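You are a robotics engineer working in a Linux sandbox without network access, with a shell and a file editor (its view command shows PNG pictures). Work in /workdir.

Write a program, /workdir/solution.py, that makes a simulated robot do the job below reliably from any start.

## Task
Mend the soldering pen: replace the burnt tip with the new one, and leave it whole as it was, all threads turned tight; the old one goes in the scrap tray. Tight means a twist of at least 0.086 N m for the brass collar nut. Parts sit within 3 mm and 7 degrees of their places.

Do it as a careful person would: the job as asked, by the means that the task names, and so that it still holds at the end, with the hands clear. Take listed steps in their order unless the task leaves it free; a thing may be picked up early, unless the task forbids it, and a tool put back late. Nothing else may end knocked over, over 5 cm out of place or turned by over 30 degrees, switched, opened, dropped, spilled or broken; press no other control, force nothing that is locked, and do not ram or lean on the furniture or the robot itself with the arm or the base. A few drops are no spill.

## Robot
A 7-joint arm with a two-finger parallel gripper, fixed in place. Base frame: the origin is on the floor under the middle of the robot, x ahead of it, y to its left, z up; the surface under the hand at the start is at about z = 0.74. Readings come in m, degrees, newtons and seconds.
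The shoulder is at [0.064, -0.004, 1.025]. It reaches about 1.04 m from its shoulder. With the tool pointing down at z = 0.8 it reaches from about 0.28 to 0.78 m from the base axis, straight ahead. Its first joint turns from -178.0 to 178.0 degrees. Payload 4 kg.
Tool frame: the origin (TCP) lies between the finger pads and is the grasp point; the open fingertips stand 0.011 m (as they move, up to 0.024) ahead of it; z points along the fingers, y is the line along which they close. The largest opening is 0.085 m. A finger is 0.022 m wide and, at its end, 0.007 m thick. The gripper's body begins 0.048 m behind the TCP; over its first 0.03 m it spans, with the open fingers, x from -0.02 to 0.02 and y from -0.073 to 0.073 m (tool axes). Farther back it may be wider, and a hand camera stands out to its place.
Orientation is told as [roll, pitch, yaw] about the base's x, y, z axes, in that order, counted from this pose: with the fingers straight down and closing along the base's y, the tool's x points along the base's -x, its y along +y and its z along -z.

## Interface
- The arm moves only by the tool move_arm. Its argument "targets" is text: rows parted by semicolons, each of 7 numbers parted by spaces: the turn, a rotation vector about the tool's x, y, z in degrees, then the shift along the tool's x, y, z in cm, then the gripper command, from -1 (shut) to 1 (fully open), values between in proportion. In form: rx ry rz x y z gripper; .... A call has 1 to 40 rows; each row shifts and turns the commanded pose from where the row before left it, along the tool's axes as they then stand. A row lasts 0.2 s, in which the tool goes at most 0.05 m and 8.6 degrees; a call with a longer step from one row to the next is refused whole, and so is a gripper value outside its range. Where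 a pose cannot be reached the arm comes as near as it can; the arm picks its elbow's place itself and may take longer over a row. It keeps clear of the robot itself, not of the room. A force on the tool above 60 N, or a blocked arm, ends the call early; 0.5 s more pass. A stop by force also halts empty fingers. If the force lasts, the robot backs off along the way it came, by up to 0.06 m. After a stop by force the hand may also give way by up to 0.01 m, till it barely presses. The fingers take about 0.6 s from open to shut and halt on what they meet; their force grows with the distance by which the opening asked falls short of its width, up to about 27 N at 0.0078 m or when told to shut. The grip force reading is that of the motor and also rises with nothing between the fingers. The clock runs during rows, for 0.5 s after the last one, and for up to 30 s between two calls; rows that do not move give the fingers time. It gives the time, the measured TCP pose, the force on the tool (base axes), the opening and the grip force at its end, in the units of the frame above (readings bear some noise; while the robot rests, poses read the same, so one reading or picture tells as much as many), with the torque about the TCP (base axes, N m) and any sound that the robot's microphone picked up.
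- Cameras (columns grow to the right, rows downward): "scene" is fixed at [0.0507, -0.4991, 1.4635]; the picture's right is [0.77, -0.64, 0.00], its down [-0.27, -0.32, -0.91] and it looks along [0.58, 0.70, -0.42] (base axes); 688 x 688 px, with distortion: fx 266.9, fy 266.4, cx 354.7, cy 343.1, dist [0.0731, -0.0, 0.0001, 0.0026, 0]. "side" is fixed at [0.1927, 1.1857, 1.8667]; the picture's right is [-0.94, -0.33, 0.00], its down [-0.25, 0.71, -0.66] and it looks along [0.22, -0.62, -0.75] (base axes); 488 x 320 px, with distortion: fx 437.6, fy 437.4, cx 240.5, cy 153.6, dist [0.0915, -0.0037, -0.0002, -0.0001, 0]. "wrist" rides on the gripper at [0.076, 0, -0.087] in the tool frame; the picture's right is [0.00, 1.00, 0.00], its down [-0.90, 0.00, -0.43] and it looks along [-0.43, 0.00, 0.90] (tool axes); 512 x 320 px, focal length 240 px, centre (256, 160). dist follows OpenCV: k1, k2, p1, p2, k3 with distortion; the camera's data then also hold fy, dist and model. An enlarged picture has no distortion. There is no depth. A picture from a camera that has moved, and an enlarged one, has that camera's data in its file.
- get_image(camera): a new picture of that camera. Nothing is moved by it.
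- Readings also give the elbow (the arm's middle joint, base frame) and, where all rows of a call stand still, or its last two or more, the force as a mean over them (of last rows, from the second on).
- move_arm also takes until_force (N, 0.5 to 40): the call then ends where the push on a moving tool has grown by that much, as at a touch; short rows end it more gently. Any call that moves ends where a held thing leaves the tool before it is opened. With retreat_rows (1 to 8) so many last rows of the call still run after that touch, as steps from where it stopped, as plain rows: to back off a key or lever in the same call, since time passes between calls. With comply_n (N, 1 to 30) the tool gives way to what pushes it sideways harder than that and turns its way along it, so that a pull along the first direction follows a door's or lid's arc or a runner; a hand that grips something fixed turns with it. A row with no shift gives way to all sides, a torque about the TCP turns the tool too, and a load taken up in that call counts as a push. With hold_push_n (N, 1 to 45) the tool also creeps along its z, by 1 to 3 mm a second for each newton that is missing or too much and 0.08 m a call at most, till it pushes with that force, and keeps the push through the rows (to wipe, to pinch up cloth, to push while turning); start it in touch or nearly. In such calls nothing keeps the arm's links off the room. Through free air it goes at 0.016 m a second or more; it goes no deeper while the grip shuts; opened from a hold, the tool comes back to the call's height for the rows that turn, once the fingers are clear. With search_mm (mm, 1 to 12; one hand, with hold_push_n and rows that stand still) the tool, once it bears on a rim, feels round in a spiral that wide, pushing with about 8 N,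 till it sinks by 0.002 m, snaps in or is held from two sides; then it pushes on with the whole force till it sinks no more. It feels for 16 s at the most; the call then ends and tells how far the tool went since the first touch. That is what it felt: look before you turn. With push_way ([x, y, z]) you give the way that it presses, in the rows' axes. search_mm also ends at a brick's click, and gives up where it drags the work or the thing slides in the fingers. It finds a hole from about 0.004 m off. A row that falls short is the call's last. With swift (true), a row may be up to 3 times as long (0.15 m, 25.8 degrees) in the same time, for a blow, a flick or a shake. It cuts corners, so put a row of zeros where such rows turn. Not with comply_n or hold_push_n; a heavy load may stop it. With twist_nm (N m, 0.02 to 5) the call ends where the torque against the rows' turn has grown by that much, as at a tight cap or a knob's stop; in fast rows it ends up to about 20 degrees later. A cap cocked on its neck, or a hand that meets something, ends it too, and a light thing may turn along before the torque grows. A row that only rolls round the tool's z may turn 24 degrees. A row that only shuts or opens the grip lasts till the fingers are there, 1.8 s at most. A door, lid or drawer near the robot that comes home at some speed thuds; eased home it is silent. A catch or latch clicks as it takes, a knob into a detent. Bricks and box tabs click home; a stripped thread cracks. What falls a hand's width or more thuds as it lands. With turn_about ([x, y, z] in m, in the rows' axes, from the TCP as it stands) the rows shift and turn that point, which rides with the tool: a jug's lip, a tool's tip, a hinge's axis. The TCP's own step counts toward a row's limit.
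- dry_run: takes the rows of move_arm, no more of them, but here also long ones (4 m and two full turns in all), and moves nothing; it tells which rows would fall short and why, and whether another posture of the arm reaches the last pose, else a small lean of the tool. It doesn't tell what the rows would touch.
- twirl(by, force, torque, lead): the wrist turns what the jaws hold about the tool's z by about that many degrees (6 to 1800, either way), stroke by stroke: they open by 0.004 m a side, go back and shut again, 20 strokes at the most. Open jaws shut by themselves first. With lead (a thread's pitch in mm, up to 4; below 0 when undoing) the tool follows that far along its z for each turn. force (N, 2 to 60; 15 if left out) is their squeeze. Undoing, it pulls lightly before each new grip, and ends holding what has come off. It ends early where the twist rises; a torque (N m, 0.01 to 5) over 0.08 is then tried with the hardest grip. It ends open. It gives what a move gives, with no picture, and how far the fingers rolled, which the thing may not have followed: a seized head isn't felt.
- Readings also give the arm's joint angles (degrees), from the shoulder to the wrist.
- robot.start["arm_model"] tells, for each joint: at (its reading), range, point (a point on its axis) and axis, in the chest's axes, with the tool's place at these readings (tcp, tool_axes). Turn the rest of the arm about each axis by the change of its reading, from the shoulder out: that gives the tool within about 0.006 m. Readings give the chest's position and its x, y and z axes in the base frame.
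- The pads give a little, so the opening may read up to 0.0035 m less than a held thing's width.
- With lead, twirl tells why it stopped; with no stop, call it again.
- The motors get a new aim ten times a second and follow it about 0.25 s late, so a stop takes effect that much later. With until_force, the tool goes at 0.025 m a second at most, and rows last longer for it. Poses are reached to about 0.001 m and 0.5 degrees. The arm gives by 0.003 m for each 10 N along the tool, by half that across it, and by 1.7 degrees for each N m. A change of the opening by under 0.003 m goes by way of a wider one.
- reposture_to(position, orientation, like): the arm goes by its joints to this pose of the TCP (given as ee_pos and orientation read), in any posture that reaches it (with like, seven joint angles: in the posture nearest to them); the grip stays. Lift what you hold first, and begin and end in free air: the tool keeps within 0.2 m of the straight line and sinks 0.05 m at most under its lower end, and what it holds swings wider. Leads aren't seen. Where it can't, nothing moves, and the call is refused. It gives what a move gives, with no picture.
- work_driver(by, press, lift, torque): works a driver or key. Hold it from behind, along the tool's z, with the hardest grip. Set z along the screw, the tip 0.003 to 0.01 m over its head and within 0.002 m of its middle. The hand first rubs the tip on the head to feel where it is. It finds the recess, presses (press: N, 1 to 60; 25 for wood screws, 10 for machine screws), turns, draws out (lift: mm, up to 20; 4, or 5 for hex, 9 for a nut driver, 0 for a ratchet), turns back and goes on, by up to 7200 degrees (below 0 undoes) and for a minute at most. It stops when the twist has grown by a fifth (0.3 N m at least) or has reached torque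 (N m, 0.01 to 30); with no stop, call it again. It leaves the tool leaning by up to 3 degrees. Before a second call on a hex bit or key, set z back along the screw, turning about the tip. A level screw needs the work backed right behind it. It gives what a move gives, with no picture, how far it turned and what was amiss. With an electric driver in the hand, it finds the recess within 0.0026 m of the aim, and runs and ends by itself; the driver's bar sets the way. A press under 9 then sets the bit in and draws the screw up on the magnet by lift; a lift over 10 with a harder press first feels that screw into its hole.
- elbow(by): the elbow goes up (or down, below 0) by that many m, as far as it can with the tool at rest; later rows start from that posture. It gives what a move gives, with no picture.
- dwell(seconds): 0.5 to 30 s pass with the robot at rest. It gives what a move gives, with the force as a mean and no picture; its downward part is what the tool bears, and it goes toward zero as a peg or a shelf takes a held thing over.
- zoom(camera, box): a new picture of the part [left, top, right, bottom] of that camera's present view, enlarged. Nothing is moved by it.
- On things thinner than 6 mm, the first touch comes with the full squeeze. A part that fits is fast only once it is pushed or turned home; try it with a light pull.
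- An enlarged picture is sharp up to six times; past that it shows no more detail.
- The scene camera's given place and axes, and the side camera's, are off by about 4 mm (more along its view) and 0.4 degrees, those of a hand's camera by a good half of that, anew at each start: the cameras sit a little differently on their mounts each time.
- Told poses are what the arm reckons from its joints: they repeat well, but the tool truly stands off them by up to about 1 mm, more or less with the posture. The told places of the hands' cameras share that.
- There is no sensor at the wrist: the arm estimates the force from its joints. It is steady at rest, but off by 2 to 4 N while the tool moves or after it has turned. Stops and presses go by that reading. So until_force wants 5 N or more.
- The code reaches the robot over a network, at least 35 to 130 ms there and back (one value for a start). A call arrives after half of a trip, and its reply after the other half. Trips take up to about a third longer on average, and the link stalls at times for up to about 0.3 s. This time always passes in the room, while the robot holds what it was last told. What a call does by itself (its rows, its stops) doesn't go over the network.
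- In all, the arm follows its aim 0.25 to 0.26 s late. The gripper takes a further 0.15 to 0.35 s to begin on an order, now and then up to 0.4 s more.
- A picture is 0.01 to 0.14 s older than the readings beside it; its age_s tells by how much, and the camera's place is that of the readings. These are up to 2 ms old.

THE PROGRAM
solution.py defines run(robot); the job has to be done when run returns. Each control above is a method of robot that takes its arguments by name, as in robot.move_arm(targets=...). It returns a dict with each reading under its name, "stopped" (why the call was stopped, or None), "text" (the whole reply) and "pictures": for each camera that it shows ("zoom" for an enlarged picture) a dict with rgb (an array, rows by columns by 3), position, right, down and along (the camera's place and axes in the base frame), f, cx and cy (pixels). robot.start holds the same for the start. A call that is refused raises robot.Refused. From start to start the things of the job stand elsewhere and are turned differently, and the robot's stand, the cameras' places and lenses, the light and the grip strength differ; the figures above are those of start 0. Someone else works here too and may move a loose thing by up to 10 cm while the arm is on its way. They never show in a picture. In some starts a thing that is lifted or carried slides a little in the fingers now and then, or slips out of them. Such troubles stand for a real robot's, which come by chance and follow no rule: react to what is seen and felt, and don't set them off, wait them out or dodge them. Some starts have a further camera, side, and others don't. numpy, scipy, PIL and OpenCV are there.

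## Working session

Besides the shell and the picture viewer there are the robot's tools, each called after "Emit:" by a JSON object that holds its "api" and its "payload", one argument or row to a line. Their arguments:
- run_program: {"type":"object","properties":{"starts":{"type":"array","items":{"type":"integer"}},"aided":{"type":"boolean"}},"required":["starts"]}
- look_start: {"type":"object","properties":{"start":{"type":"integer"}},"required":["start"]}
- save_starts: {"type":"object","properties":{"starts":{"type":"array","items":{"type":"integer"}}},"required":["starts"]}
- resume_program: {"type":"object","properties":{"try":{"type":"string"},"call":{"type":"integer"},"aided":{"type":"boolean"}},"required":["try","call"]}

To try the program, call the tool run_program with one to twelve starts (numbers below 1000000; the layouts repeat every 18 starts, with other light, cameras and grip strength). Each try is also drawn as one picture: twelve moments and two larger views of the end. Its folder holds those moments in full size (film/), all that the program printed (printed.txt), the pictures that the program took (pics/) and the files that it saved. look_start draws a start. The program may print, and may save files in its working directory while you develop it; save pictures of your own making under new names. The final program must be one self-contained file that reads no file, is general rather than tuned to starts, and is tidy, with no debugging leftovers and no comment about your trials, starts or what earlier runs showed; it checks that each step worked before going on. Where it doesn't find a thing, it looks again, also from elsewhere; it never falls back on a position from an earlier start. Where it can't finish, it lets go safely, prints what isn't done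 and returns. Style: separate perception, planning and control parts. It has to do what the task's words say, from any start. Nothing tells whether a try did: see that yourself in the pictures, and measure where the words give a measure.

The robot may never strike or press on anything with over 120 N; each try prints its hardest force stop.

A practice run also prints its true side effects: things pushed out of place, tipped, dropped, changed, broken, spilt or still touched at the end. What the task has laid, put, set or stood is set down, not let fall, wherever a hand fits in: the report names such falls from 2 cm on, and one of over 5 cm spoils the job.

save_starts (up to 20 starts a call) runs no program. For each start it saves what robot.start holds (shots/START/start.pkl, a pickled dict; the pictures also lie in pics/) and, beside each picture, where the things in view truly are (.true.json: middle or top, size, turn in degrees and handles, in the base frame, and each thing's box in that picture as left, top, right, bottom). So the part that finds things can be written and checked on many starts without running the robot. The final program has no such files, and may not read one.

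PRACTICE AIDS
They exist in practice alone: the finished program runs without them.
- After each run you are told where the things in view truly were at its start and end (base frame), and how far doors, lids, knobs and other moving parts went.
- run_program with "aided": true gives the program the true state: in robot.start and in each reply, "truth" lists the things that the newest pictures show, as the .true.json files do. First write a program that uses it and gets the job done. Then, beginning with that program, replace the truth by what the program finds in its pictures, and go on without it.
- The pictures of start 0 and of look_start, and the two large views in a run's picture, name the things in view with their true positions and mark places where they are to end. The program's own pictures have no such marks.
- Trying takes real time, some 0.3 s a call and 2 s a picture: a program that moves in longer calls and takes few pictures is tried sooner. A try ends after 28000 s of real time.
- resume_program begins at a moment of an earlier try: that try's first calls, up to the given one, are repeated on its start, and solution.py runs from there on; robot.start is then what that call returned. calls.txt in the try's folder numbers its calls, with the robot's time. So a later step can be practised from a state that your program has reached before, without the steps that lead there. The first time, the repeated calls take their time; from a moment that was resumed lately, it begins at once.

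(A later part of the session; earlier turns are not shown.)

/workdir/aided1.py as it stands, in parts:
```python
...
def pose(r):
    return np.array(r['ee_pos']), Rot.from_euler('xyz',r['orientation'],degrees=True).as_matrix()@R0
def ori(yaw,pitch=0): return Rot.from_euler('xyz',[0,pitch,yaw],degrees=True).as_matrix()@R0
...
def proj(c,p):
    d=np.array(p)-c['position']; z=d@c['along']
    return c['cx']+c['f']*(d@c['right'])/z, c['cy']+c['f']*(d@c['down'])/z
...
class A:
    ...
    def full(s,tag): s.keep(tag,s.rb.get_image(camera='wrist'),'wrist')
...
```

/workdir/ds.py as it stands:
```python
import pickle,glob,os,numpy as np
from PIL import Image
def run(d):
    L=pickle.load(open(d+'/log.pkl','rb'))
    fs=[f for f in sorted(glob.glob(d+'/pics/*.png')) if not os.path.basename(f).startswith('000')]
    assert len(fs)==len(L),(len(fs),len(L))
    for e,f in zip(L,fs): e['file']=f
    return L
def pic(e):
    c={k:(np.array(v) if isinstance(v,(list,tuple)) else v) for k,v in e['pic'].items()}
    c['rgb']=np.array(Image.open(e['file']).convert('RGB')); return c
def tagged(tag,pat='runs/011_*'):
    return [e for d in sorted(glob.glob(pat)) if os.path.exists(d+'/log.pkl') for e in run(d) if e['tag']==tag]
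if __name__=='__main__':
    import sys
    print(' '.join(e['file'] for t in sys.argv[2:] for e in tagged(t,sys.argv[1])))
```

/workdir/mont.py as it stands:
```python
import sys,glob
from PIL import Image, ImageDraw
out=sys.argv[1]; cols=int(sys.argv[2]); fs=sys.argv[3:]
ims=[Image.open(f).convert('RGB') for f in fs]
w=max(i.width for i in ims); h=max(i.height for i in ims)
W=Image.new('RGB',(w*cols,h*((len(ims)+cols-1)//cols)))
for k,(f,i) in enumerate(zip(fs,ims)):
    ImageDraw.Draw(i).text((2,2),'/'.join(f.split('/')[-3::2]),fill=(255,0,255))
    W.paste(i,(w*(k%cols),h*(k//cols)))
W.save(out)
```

View /tmp/m.png

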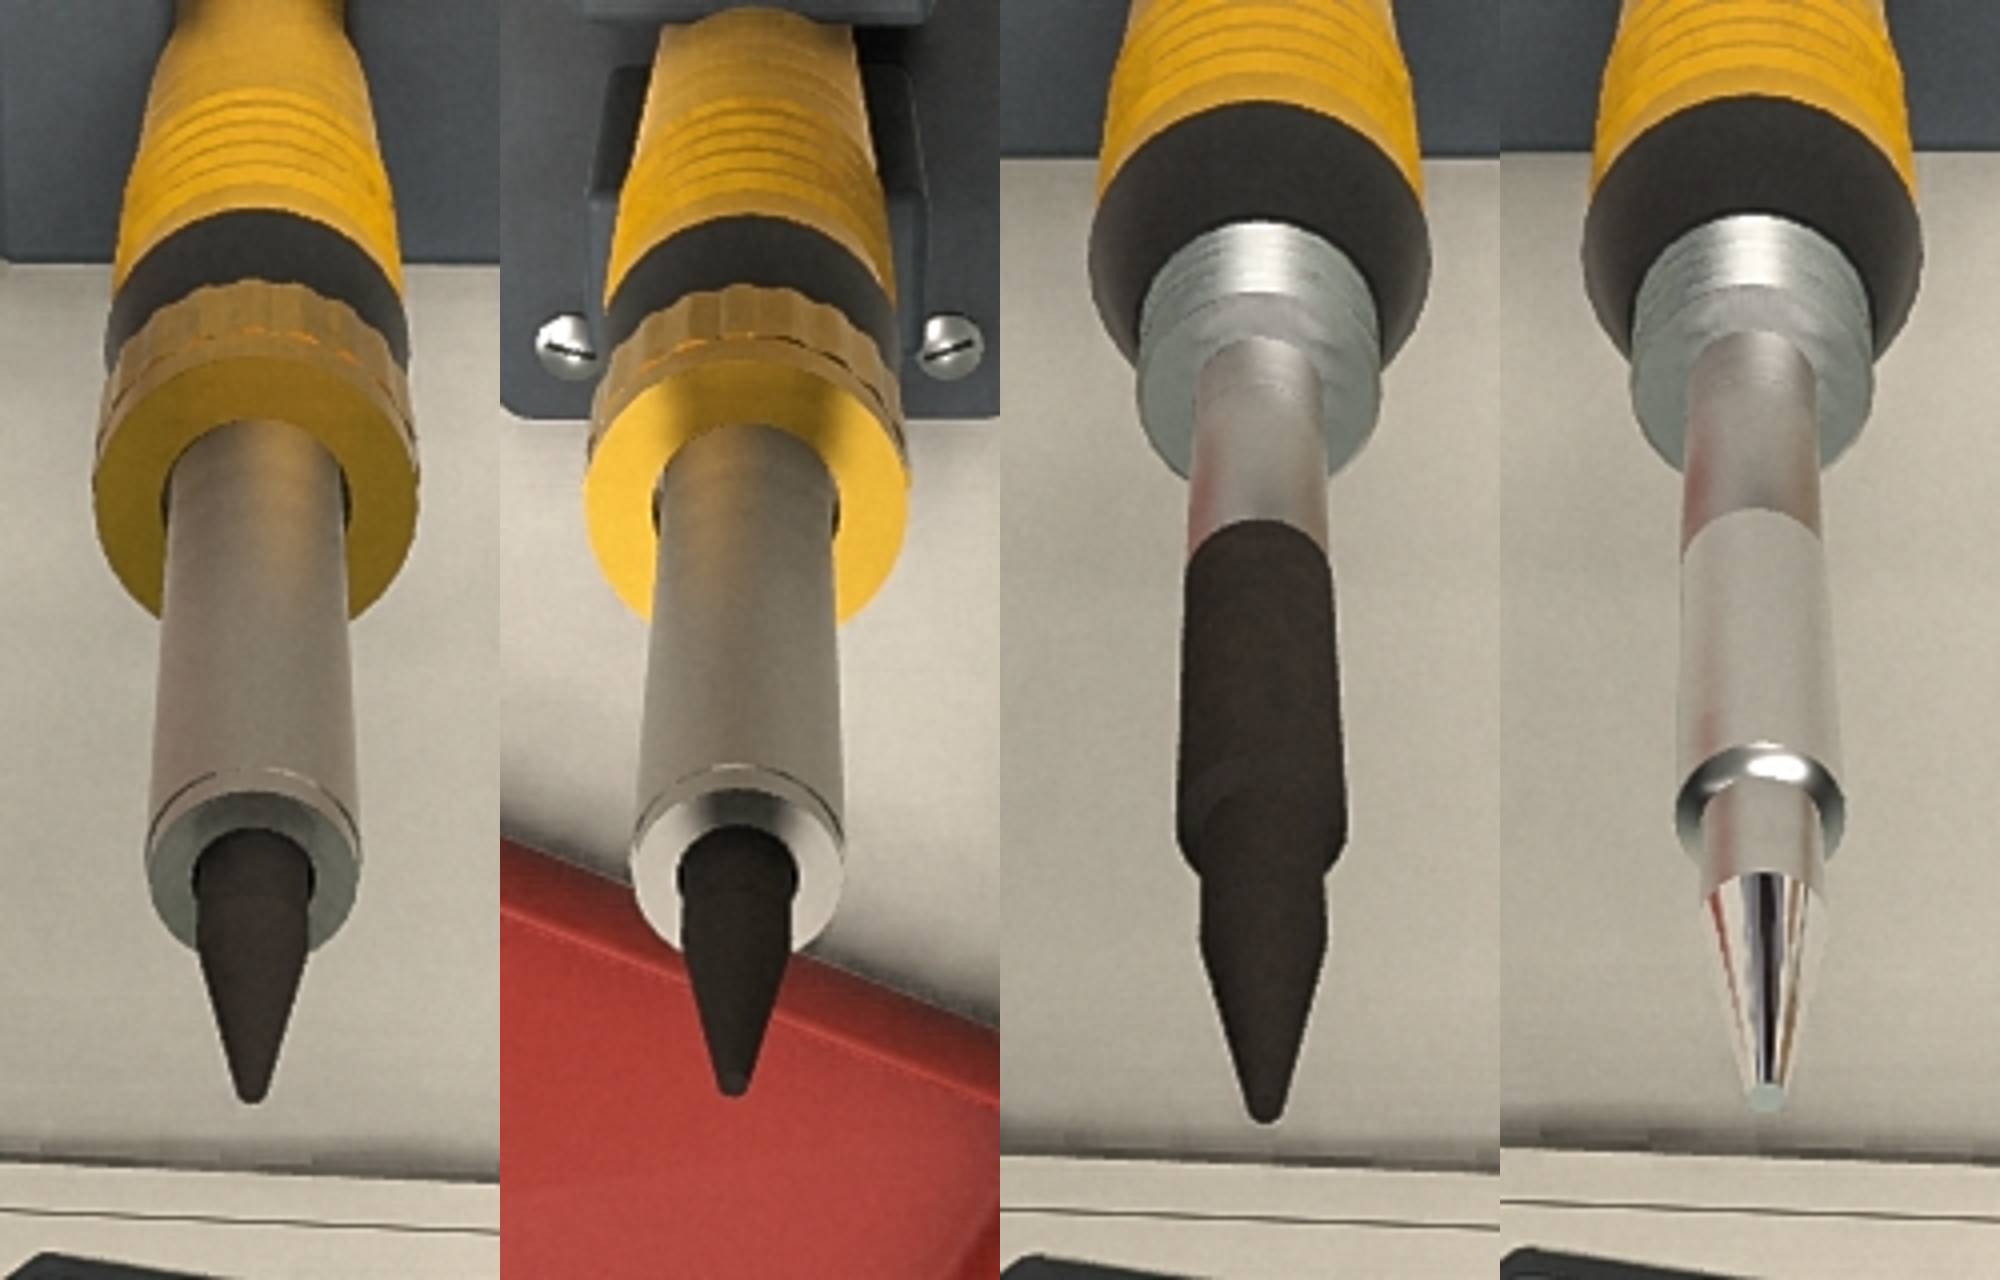

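```bash
cd /workdir && cat > per0.py <<'E'
import cv2, numpy as np
from scipy.optimize import least_squares
from scipy.spatial.transform import Rotation
UP=np.array([0.,0,1])
def unit(v): 
    v=np.asarray(v,float); return v/np.linalg.norm(v,axis=-1,keepdims=True)
class View:
    def __init__(self,picture):
        self.rgb=np.asarray(picture['rgb'],np.float32)
        self.told_eye=np.array(picture['position'],float)
        self.told_axes=Rotation.from_matrix(np.array([picture[k] for k in('right','down','along')],float).T).as_matrix()
        self.told_f=picture['f']; self.centre=np.array([picture['cx'],picture['cy']])-0.5
        self.smooth=cv2.GaussianBlur(np.sqrt(self.rgb+8),(0,0),1.0)
        self.correct(np.zeros(7))
    def correct(self,m):
        self.eye=self.told_eye+self.told_axes@m[:3]
        self.axes=self.told_axes@Rotation.from_rotvec(m[3:6]).as_matrix()
        self.f=self.told_f*(1+m[6]); return self
    def project(self,p):
        d=(np.asarray(p)-self.eye)@self.axes
        return self.centre+self.f*d[...,:2]/np.maximum(d[...,2:],1e-3)
    def sample(self,image,uv):
        shape=uv.shape[:-1]; uv=uv.reshape(shape[0],-1,2).astype(np.float32)
        return cv2.remap(image,uv,None,cv2.INTER_LINEAR,borderMode=cv2.BORDER_REPLICATE).reshape(*shape,*image.shape[2:])
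    def inside(self,uv,m=2):
        h,w=self.rgb.shape[:2]
        return (uv[...,0]>m)&(uv[...,0]<w-1-m)&(uv[...,1]>m)&(uv[...,1]<h-1-m)
    def normals(self,p,t):
        d=unit(self.project(p+1e-4*t)-self.project(p)); return d[:,::-1]*[-1,1]
    def edges(self,p,t,reach):
        uv=self.project(p); n=self.normals(p,t)
        s=np.arange(-reach-1.5,reach+1.6,0.5)
        line=self.sample(self.smooth,uv[:,None]+s[:,None]*n[:,None])
        g=np.linalg.norm(line[:,2:]-line[:,:-2],axis=-1); s=s[2:-2]
        a,b,c=g[:,:-2],g[:,1:-1],g[:,2:]
        merit=np.where((b>=a)&(b>c),np.sqrt(b),0)*np.exp(-0.5*(s/reach)**2)
        k=merit.argmax(1); i=np.arange(len(k)); a,b,c=a[i,k],b[i,k],c[i,k]
        off=s[k]+0.25*(a-c)/np.minimum(a-2*b+c,-1e-6)
        w=np.where((merit[i,k]>0)&self.inside(uv,reach),np.clip((b-0.08)/0.3,0,1),0)
        off=np.where(w>0,off,0)
        return uv+off[:,None]*n,n,w,off
def lathe(profile,base,eye,axis=UP,spacing=0.0008,counts=None):
    """profile rows: r,z,rim,side (mm)"""
    pr=np.array(profile,float); r,z=pr[:,0]/1000,pr[:,1]/1000
    h=(eye-base)@axis; front=eye-base-h*axis; D=np.linalg.norm(front); front=front/D; side=np.cross(axis,front)
    P=[];T=[]; cp=pr if counts is None else np.array(counts,float)
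    for i in range(len(r)):
        if pr[i,2]:
            a=np.linspace(0,2*np.pi,int(2*np.pi*cp[i,0]/1000/spacing)+6,endpoint=False)
            P.append(np.c_[r[i]*np.cos(a),r[i]*np.sin(a),np.full(len(a),z[i])]); T.append(np.c_[-np.sin(a),np.cos(a),0*a])
        if pr[i,3]:
            slope=(r[i+1]-r[i])/(z[i+1]-z[i]); c=np.clip((r[i]+slope*(h-z[i]))/D,-1,1)
            u=np.linspace(0.1,0.9,int((cp[i+1,1]-cp[i,1])/2000/spacing)+2)
            for sg in(-1,1):
                ends=np.array([[r[j]*c,sg*r[j]*np.sqrt(1-c*c),z[j]] for j in(i,i+1)])
                P.append(ends[0]+u[:,None]*(ends[1]-ends[0])); T.append(np.tile(unit(ends[1]-ends[0]),(len(u),1)))
    P=np.vstack(P);T=np.vstack(T)
    ray=P[:,None]+unit([D,0,h]-P)[:,None]*np.arange(0.0005,0.07,0.0005)[:,None]
    seen=(np.hypot(ray[...,0],ray[...,1])>np.interp(ray[...,2],z,r,left=0,right=0)-0.00005).all(1)
    F=np.array([front,side,axis])
    return base+P@F,T@F,seen
def draw(v,p,w=None,k=3,img=None):
    im=cv2.resize(v.rgb.astype(np.uint8),None,fx=k,fy=k,interpolation=cv2.INTER_CUBIC) if img is None else img
    for i,q in enumerate(v.project(p)):
        cv2.circle(im,tuple(int(round(x)) for x in (q+0.5)*k-0.5),1,(0,255,0) if w is None or w[i]>0.3 else (255,0,255),-1)
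    return im
E
cat > fit1.py <<'E'
from per0 import *
import ds,glob,pickle
from PIL import Image
PEN=np.array([(11.8,854.5,1,0),(8,868,0,0),(10.7,869,1,0),(10.7,879.5,0,0),(10.6,881.7,1,0),(5.6,881.8,0,1),(5.6,925,0,0),(5.6,927,1,0),(3.1,927.1,1,0),(2.8,927.2,0,1),(2.8,932,0,1),(0.7,945,1,0)],float)
np.set_printoptions(precision=2,suppress=True,linewidth=200)
runs=sorted(glob.glob('runs/011_*'))
data=[]
for d in runs:
    es=[e for e in ds.run(d) if e['tag'].startswith('pen') and e['tag']!='pen_far']
    data.append((d,[View(ds.pic(e)) for e in es],np.array([*es[0]['T']['nut'][0][:2],0.])))
def coarse(v,p,t,R=30):
    uv=v.project(p); n=v.normals(p,t); im=cv2.GaussianBlur(v.smooth,(0,0),1.5)
    gx,gy=cv2.Sobel(im,-1,1,0,scale=1/8),cv2.Sobel(im,-1,0,1,scale=1/8)
    sh=np.stack(np.meshgrid(np.arange(-R,R+1,1.5),np.arange(-R,R+1,1.5)),-1).reshape(-1,2)
    q=uv[None]+sh[:,None]
    g=np.linalg.norm(v.sample(gx,q)*n[:,:1]+v.sample(gy,q)*n[:,1:],axis=-1)
    sc=np.tanh(g/0.4).mean(1); return sh[sc.argmax()],sc.max()
SIG=np.array([.003,.003,.006,.004,.004,.004,.01, .003,.003,.0003])
X=[]
for d,vs,pen in data:
    obs=[]
    for v in vs:
        p,t,seen=lathe(PEN,pen,v.eye); p,t=p[seen],t[seen]; sh,sc=coarse(v,p,t); obs.append((p,v.project(p)+sh))
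    def res(x): return np.r_[np.concatenate([(v.correct(x[:7]).project(p+x[7:])-q).mean(0) for v,(p,q) in zip(vs,obs)]),x/SIG]
    X.append(least_squares(res,np.zeros(10),x_scale=SIG).x)
prof=PEN.copy()
for it,reach in enumerate((6,5,4,3,3,2.5,2.5,2.5)):
    ALL=[]
    for k,(d,vs,pen) in enumerate(data):
        x=X[k]; obs=[]
        for v in vs:
            v.correct(x[:7]); p,t,seen=lathe(prof,pen+x[7:],v.eye,counts=PEN); p,t=p[seen],t[seen]
            q,n,w,off=v.edges(p,t,reach); obs.append((p-x[7:],q,n,w,seen))
        def res(x): return np.r_[np.concatenate([0.3*w*((v.correct(x[:7]).project(p+x[7:])-q)*n).sum(1) for v,(p,q,n,w,_) in zip(vs,obs)]),x/SIG*0.2]
        X[k]=x=least_squares(res,x,x_scale=SIG,loss='soft_l1',f_scale=0.25).x; r=res(x)
        ALL.append(obs)
        if it==7: print(d,x[:3]*1e3,np.degrees(x[3:6]),round(x[6]*100,2),x[7:]*1e3,np.median(abs(r))/0.3)
    free=[(0,0),(0,1),(2,0),(2,1),(4,0),(4,1),(5,0),(6,0),(7,0),(7,1),(8,0),(9,0),(10,0),(10,1),(11,0)]
    def mk(y):
        P=prof.copy()
        for (i,j),a in zip(free,y): P[i,j]=a
        P[5,1]=P[4,1]+.05; P[8,1]=P[7,1]+.05; P[9,1]=P[7,1]+.1
        return P
    def res(y):
        P=mk(y); out=[]
        for (d,vs,pen),x,obs in zip(data,X,ALL):
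            for v,(p,q,n,w,seen) in list(zip(vs,obs))[::2]:
                p=lathe(P,pen+x[7:],v.eye,counts=PEN)[0][seen]; out.append(w*((v.project(p)-q)*n).sum(1))
        return np.concatenate(out)
    if it in(0,1,2,4,6): prof=mk(least_squares(res,[prof[i,j] for i,j in free],loss='cauchy',f_scale=0.8,max_nfev=4).x)
print(prof[:,:2].T)
pickle.dump((prof,dict(zip(runs,X))),open('fit1.pkl','wb'))
ims=[draw(data[k][1][j],ALL[k][j][0]+X[k][7:],ALL[k][j][3])[:,560:980] for k,j in((0,1),(1,0),(5,3),(7,4))]
Image.fromarray(np.hstack(ims)).save('/tmp/m.png')
E
time python3 fit1.py
```

```text
runs/011_start0 [ 1.31  0.18 -4.71] [-0.06  0.01 -0.31] 0.2 [ 0.3   0.57 -0.3 ] 0.42078702145318503
runs/011_start1 [ 0.74 -1.31 -5.87] [ 0.18  0.12 -0.18] 0.84 [-0.41  0.33 -0.03] 0.3658754931570809
runs/011_start13 [-1.87 -1.6   3.39] [-0.49  0.02 -0.39] -0.88 [-0.31 -0.02 -2.36] 0.44341025658234096
runs/011_start2 [ 0.81 -1.56 -2.67] [-0.16  0.17 -0.05] -0.22 [ 0.59 -1.25  0.14] 0.3455633501292326
runs/011_start3 [ 0.26 -6.83 13.91] [0.07 0.18 0.05] 0.94 [ -0.21   0.13 -19.99] 0.35204248032261254
runs/011_start6 [-0.36  1.08 -1.48] [0.22 0.09 0.04] 0.42 [ 0.   -0.12  6.51] 0.4491967506015669
runs/011_start7 [-1.3  -0.81 -3.16] [-0.11  0.32 -0.5 ] -0.38 [ 0.4  -0.57 -0.1 ] 0.3651387374090716
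runs/011_start9 [-0.57  0.22 -5.7 ] [ 0.23  0.13 -0.42] 0.17 [-0.01 -0.16  0.15] 0.39054860238963873
[[ 11.42   8.    11.19  10.7   10.78   5.75   5.61   5.45   3.18   3.05   2.7    0.67]
 [854.58 868.   868.7  879.5  881.48 881.53 925.   927.14 927.19 927.24 933.29 945.  ]]
real	0m17.693s
user	0m20.793s
sys	0m0.631s
```

View /tmp/m.png

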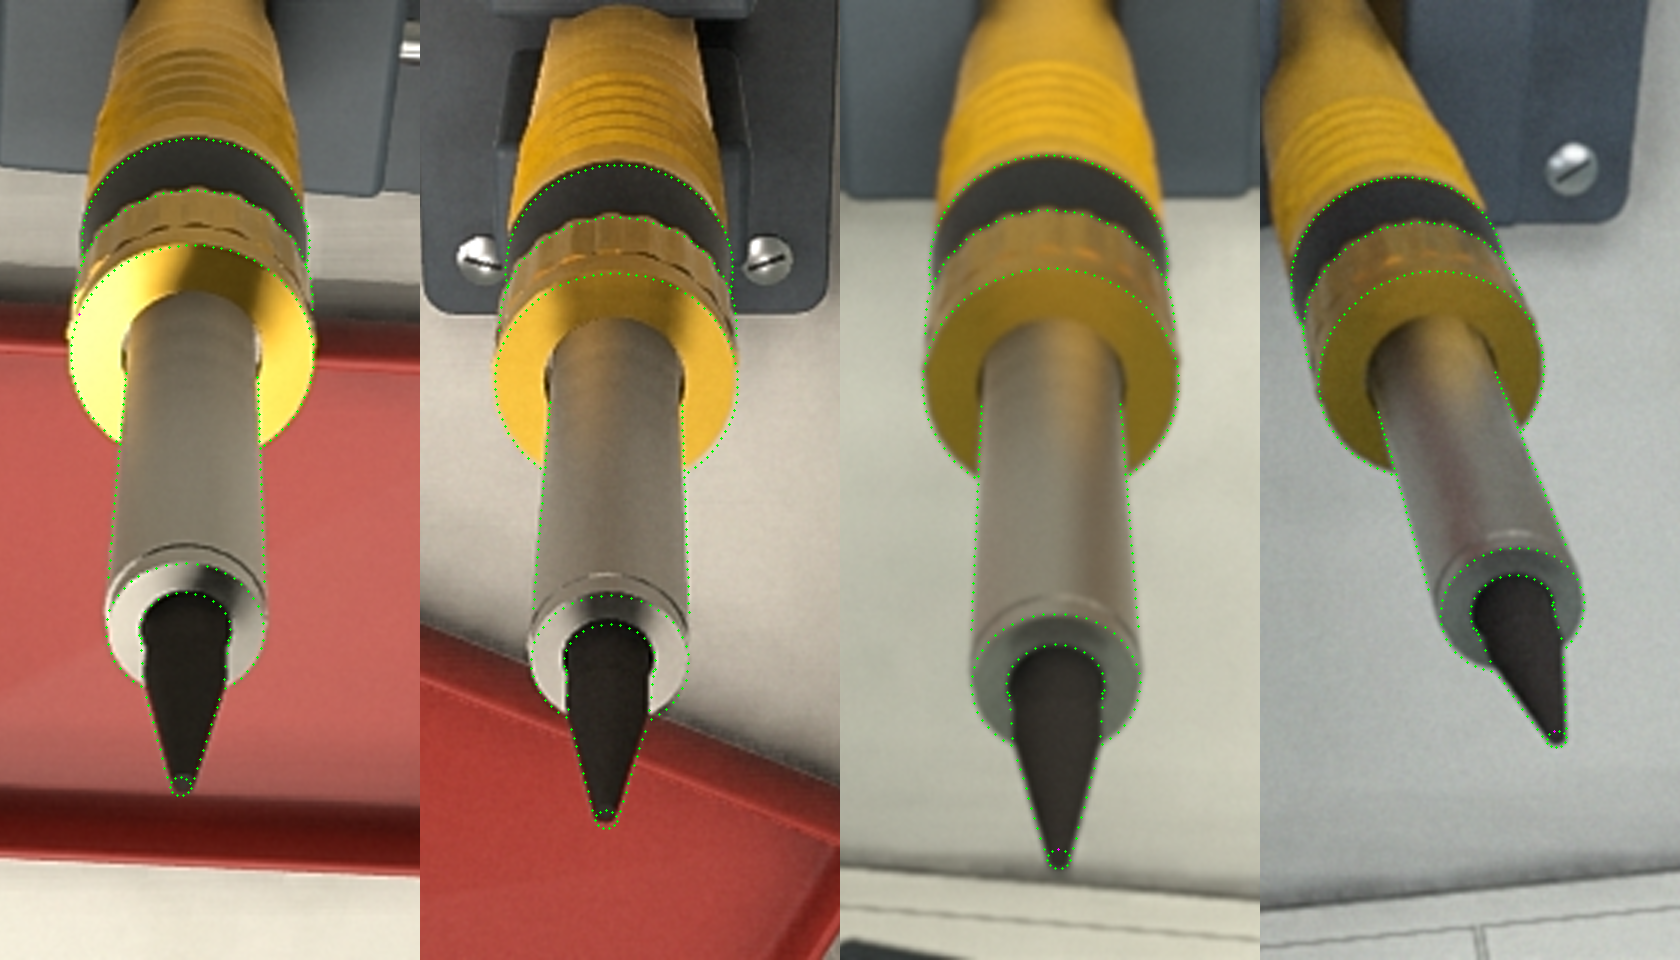

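```bash
cd /workdir && python3 mont.py /tmp/m.png 3 $(python3 ds.py 'runs/011_start[136]' nut_loose new_between bar_up) && python3 -c "
from PIL import Image
i=Image.open('/tmp/m.png'); i.resize((i.width*13//10,i.height*13//10),Image.BICUBIC).save('/tmp/m.png')"
```

```text
(no output)
```

View /tmp/m.png

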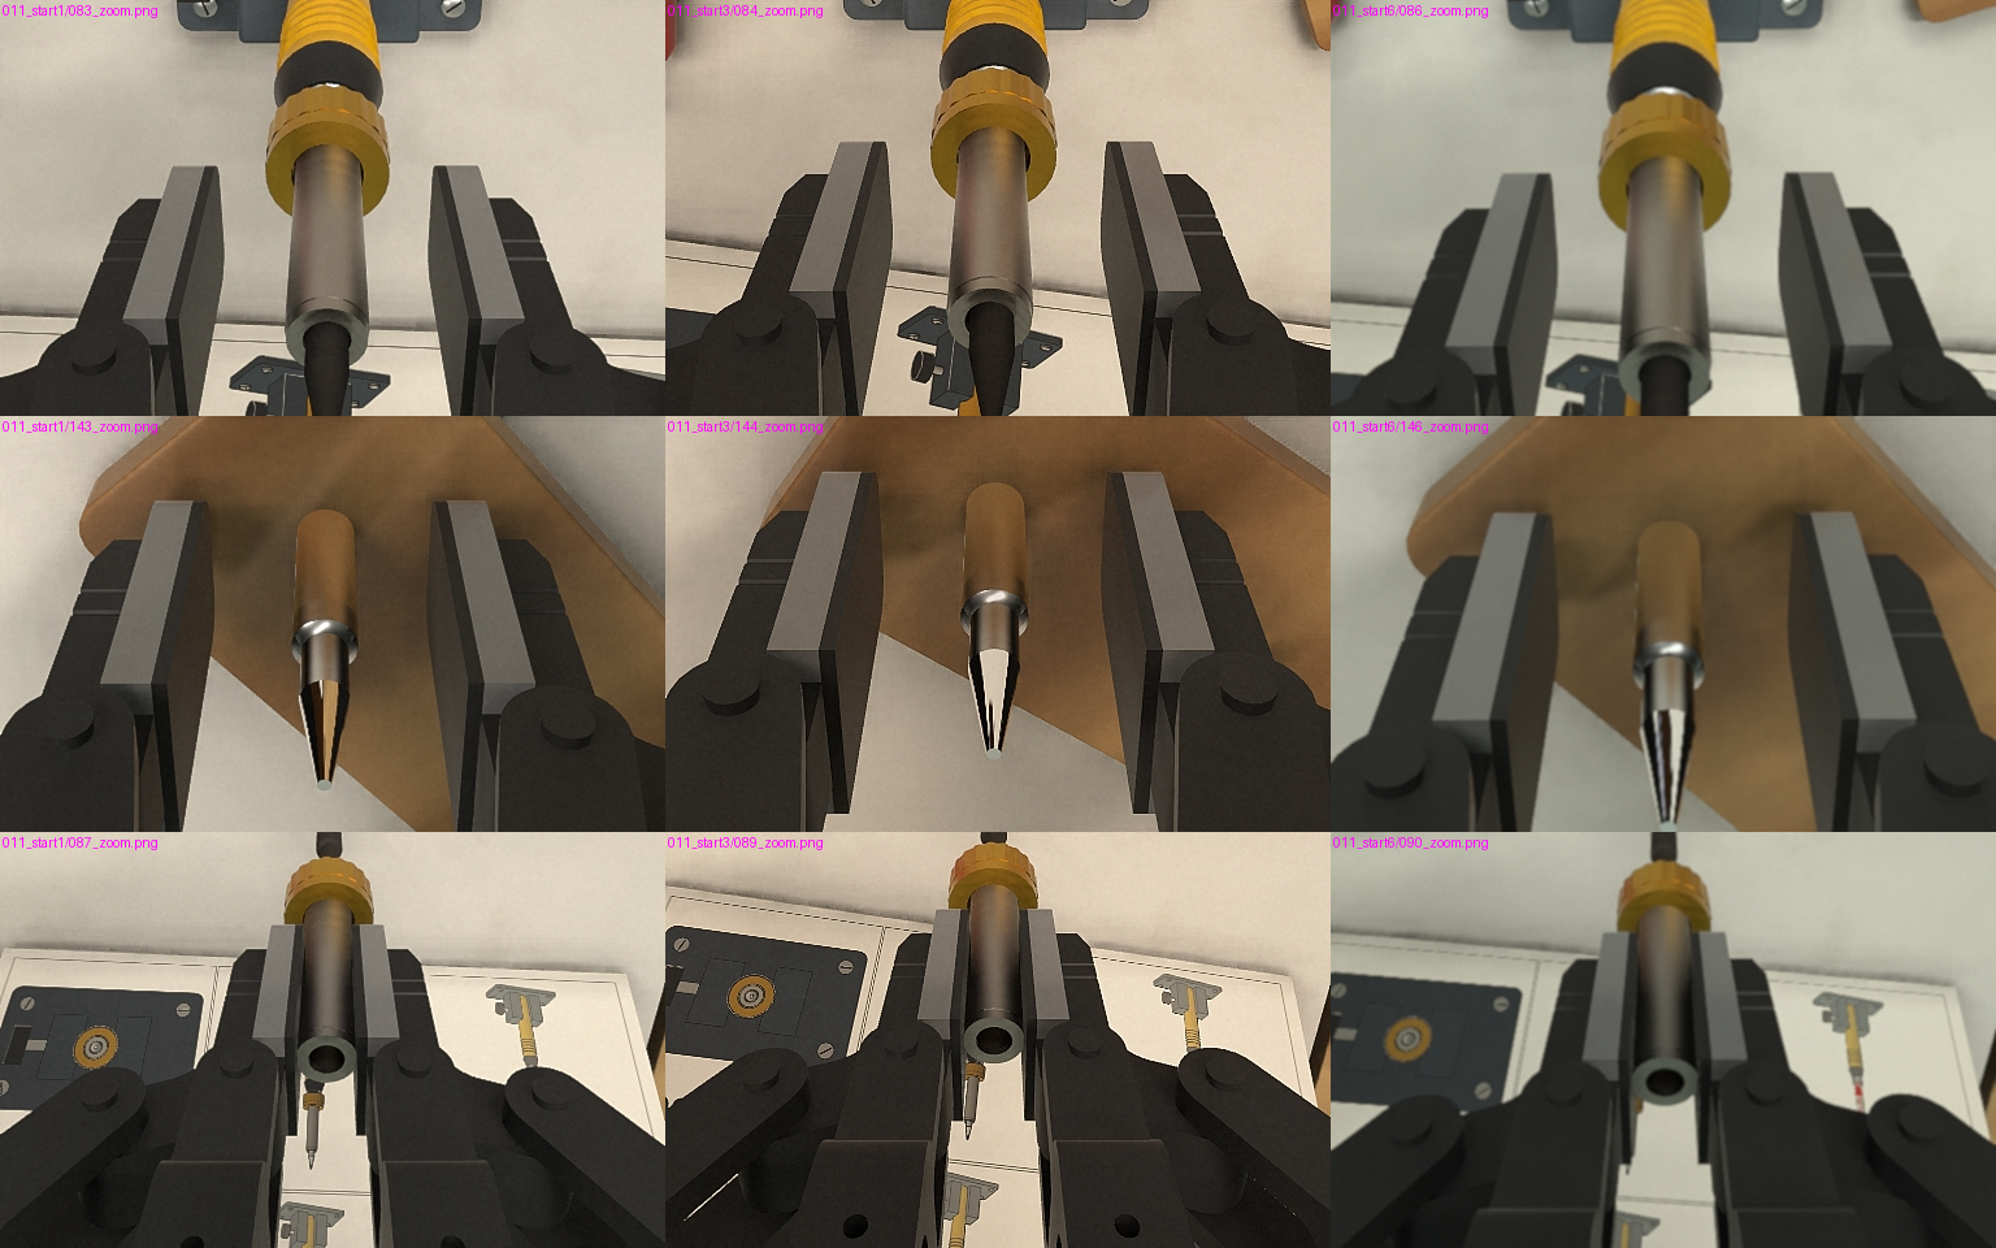

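```bash
cd /workdir && cat > fit2.py <<'E'
from per0 import *
import ds,glob,pickle
from PIL import Image
PEN=np.array([(11.4,854.5,1,0),(8,868,0,0),(11.1,868.7,1,0),(10.7,879.5,0,0),(10.7,881.5,1,0),(5.6,881.6,0,1),(5.6,925,0,0),(5.5,927,1,0),(3.15,927.1,1,0),(2.8,927.2,0,1),(2.8,933,0,1),(0.7,945,1,0)],float)
np.set_printoptions(precision=2,suppress=True,linewidth=200)
R0=np.diag([-1.,1,-1])
runs=sorted(glob.glob('runs/011_*'))
A=[];B=[]
for d in runs:
    for e in ds.run(d):
        c=e['pic']; R=Rotation.from_euler('xyz',e['r']['orientation'],degrees=True).as_matrix()@R0
        ax=np.array([c[k] for k in('right','down','along')]).T
        A.append(ax.T@R); B.append(ax.T@(np.array(e['r']['ee_pos'])-c['position']))
MR=Rotation.from_matrix(A).mean().as_matrix(); MP=np.median(B,0); print(MR*1e3,MP*1e3,np.std(B,0)*1e3,-MR.T@MP*1e3)
def pads(v,g,dw=0):
    R=v.told_axes@MR; o=v.told_eye+v.told_axes@MP
    a,b,z0,z1,x=np.array(g)/1000; P=[];T=[]
    for s in(-1,1):
        for y in(a,b):
            for z in np.linspace(z0+.002,z1-.002,14): P.append([x,s*(y+dw),z]); T.append([0,0,1])
        for z in(z0,z1):
            for y in np.linspace(a+.001,b-.001,8): P.append([x,s*(y+dw),z]); T.append([0,1,0])
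    return o+np.array(P)@R.T,np.array(T)@R.T
def coarse(v,p,t,R=36):
    uv=v.project(p); n=v.normals(p,t); im=cv2.GaussianBlur(v.smooth,(0,0),1.5)
    gx,gy=cv2.Sobel(im,-1,1,0,scale=1/8),cv2.Sobel(im,-1,0,1,scale=1/8)
    sh=np.stack(np.meshgrid(np.arange(-R,R+1,1.5),np.arange(-R,R+1,1.5)),-1).reshape(-1,2)
    q=uv[None]+sh[:,None]
    g=np.linalg.norm(v.sample(gx,q)*n[:,:1]+v.sample(gy,q)*n[:,1:],axis=-1)
    sc=np.tanh(g/0.4).mean(1); return sh[sc.argmax()],sc.max()
data=[]
for d in runs:
    L=ds.run(d)
    es=[e for e in L if e['tag'].startswith('pen') and e['tag']!='pen_far']
    data.append((d,[View(ds.pic(e)) for e in es],np.array([*es[0]['T']['nut'][0][:2],0.]),View(ds.pic([e for e in L if e['tag']=='nut_loose'][0]))))
SIG=np.array([.003,.003,.006,.004,.004,.004,.0001, .003,.003,.0003,.0002])
X=[]
for d,vs,pen,fv in data:
    obs=[]
    for v in vs:
        p,t,seen=lathe(PEN,pen,v.eye); p,t=p[seen],t[seen]; sh,sc=coarse(v,p,t); obs.append((p,v.project(p)+sh))
    def res(x): return np.r_[np.concatenate([(v.correct(x[:7]).project(p+x[7:10])-q).mean(0) for v,(p,q) in zip(vs,obs)]),x/SIG]
    X.append(least_squares(res,np.zeros(11),x_scale=SIG).x)
prof=PEN.copy(); g=np.array([19,24.5,-13.5,23.5,11])
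for it,reach in enumerate((6,5,4,3,3,2.5,2.5,2.5,2.5,2.5,2.5)):
    ALL=[]
    if it>=5: SIG[9]=0.001
    if it>=9: SIG[9]=0.01
    for k,(d,vs,pen,fv) in enumerate(data):
        x=X[k]; obs=[]
        for v in vs:
            v.correct(x[:7]); p,t,seen=lathe(prof,pen+x[7:10],v.eye,counts=PEN); p,t=p[seen],t[seen]
            q,n,w,off=v.edges(p,t,reach); obs.append((p-x[7:10],q,n,w/np.hypot(1,2*off/reach),seen))
        fq,fn,fw,off=fv.correct(x[:7]).edges(*pads(fv,g,x[10]),reach); fw=fw/np.hypot(1,2*off/reach)
        def res(x): return np.r_[np.concatenate([0.12*w*((v.correct(x[:7]).project(p+x[7:10])-q)*n).sum(1) for v,(p,q,n,w,_) in zip(vs,obs)]),(it>1)*0.4*fw*((fv.correct(x[:7]).project(pads(fv,g,x[10])[0])-fq)*fn).sum(1),x/SIG]
        X[k]=x=least_squares(res,x,x_scale=SIG).x; r=res(x)
        ALL.append((obs,(fq,fn,fw)))
        if it in(8,10): print(d,x[:3]*1e3,np.degrees(x[3:6]),round(x[6]*100,2),x[7:]*1e3,round(np.median(abs(r))/0.12,2),round(np.median(abs(off)),2))
    free=[(0,0),(0,1),(2,0),(2,1),(4,0),(4,1),(5,0),(6,0),(7,0),(7,1),(8,0),(9,0),(10,0),(10,1),(11,0)]
    def mk(y):
        P=prof.copy()
        for (i,j),a in zip(free,y): P[i,j]=a
        P[5,1]=P[4,1]+.05; P[8,1]=P[7,1]+.05; P[9,1]=P[7,1]+.1
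        return P
    def res(y):
        P=mk(y); out=[]
        for (d,vs,pen,fv),x,(obs,_) in zip(data,X,ALL):
            for v,(p,q,n,w,seen) in list(zip(vs,obs)):
                p=lathe(P,pen+x[7:10],v.eye,counts=PEN)[0][seen]; r=((v.project(p)-q)*n).sum(1)
                r=r-n@np.linalg.lstsq(n*w[:,None],r*w,rcond=None)[0]; out.append(w*r)
        return np.concatenate(out)
    if it in(1,3,6): prof=mk(least_squares(res,[prof[i,j] for i,j in free],loss='cauchy',f_scale=0.8,max_nfev=4).x)
    def res(y): return np.concatenate([fw*((fv.correct(x[:7]).project(pads(fv,[*y,11],x[10])[0])-fq)*fn).sum(1) for (d,vs,pen,fv),x,(_,(fq,fn,fw)) in zip(data,X,ALL)])
    if it<9: g[:4]=least_squares(res,g[:4],loss='cauchy').x
print(prof[:,:2].T,g)
pickle.dump((prof,dict(zip(runs,X))),open('fit2.pkl','wb'))
ims=[draw(data[k][3],pads(data[k][3],g,X[k][10])[0],ALL[k][1][2],k=2) for k in(0,1,5,7)]
Image.fromarray(np.vstack([np.hstack(ims[:2]),np.hstack(ims[2:])])).save('/tmp/m.png')
E
time python3 fit2.py
```

```text
[[   0.05 1000.     -0.09]
 [-902.67    0.   -430.33]
 [-430.33    0.11  902.67]] [  0.01  31.16 110.74] [0.28 0.32 0.26] [ 75.78  -0.02 -86.55]
runs/011_start0 [ 1.8   0.4  -4.74] [-0.08 -0.13 -0.06] 0.0 [ 0.33  0.58 -0.07 -0.04] 0.43 0.14
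runs/011_start1 [ 1.   -1.69 -4.65] [0.02 0.04 0.  ] 0.0 [-0.41  0.32 -0.18 -0.05] 0.36 0.12
runs/011_start13 [-1.72  0.24  0.49] [-0.22 -0.02 -0.11] -0.0 [-0.3  -0.03 -0.24 -0.01] 0.51 0.22
runs/011_start2 [ 1.08 -1.41 -2.25] [-0.08  0.08  0.06] -0.0 [ 0.59 -1.25 -0.43  0.05] 0.37 0.08
runs/011_start3 [ 0.61  1.58 -2.61] [-0.03  0.09  0.04] 0.0 [-0.17  0.15 -0.25  0.07] 0.4 0.16
runs/011_start6 [-0.22 -1.99  4.98] [0.09 0.04 0.1 ] -0.0 [ 0.01 -0.09 -0.13 -0.01] 0.42 0.21
runs/011_start7 [-0.34 -0.48 -2.99] [-0.01  0.03 -0.04] -0.0 [ 0.45 -0.58 -0.42  0.13] 0.44 0.17
runs/011_start9 [-0.07 -0.21 -5.52] [ 0.07 -0.02 -0.02] -0.0 [ 0.01 -0.15 -0.04 -0.05] 0.42 0.25
runs/011_start0 [ 1.8   0.41 -4.74] [-0.07 -0.13 -0.06] 0.0 [ 0.34  0.58 -0.08 -0.03] 0.43 0.15
runs/011_start1 [ 1.   -1.69 -4.66] [ 0.02  0.04 -0.  ] 0.0 [-0.41  0.32 -0.2  -0.05] 0.36 0.12
runs/011_start13 [-1.72  0.26  0.49] [-0.21 -0.02 -0.11] -0.0 [-0.3  -0.04 -0.27 -0.01] 0.51 0.2
runs/011_start2 [ 1.08 -1.38 -2.25] [-0.07  0.08  0.06] -0.0 [ 0.59 -1.25 -0.48  0.05] 0.38 0.1
runs/011_start3 [ 0.61  1.6  -2.61] [-0.02  0.08  0.04] 0.0 [-0.17  0.15 -0.28  0.07] 0.4 0.15
runs/011_start6 [-0.22 -1.98  4.97] [0.09 0.04 0.1 ] 0.0 [ 0.01 -0.09 -0.14 -0.01] 0.43 0.21
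runs/011_start7 [-0.33 -0.45 -2.99] [ 0.01  0.03 -0.04] -0.0 [ 0.45 -0.58 -0.48  0.12] 0.44 0.16
runs/011_start9 [-0.07 -0.2  -5.53] [ 0.07 -0.02 -0.02] -0.0 [ 0.01 -0.15 -0.04 -0.05] 0.42 0.22
[[ 11.42   8.    11.12  10.7   10.76   5.75   5.6    5.41   3.18   3.05   2.7    0.71]
 [855.14 868.   869.03 879.5  881.94 881.99 925.   927.45 927.5  927.55 933.56 945.  ]] [ 18.71  23.81 -14.03  19.97  11.  ]
real	0m25.587s
user	0m29.766s
sys	0m0.419s
```

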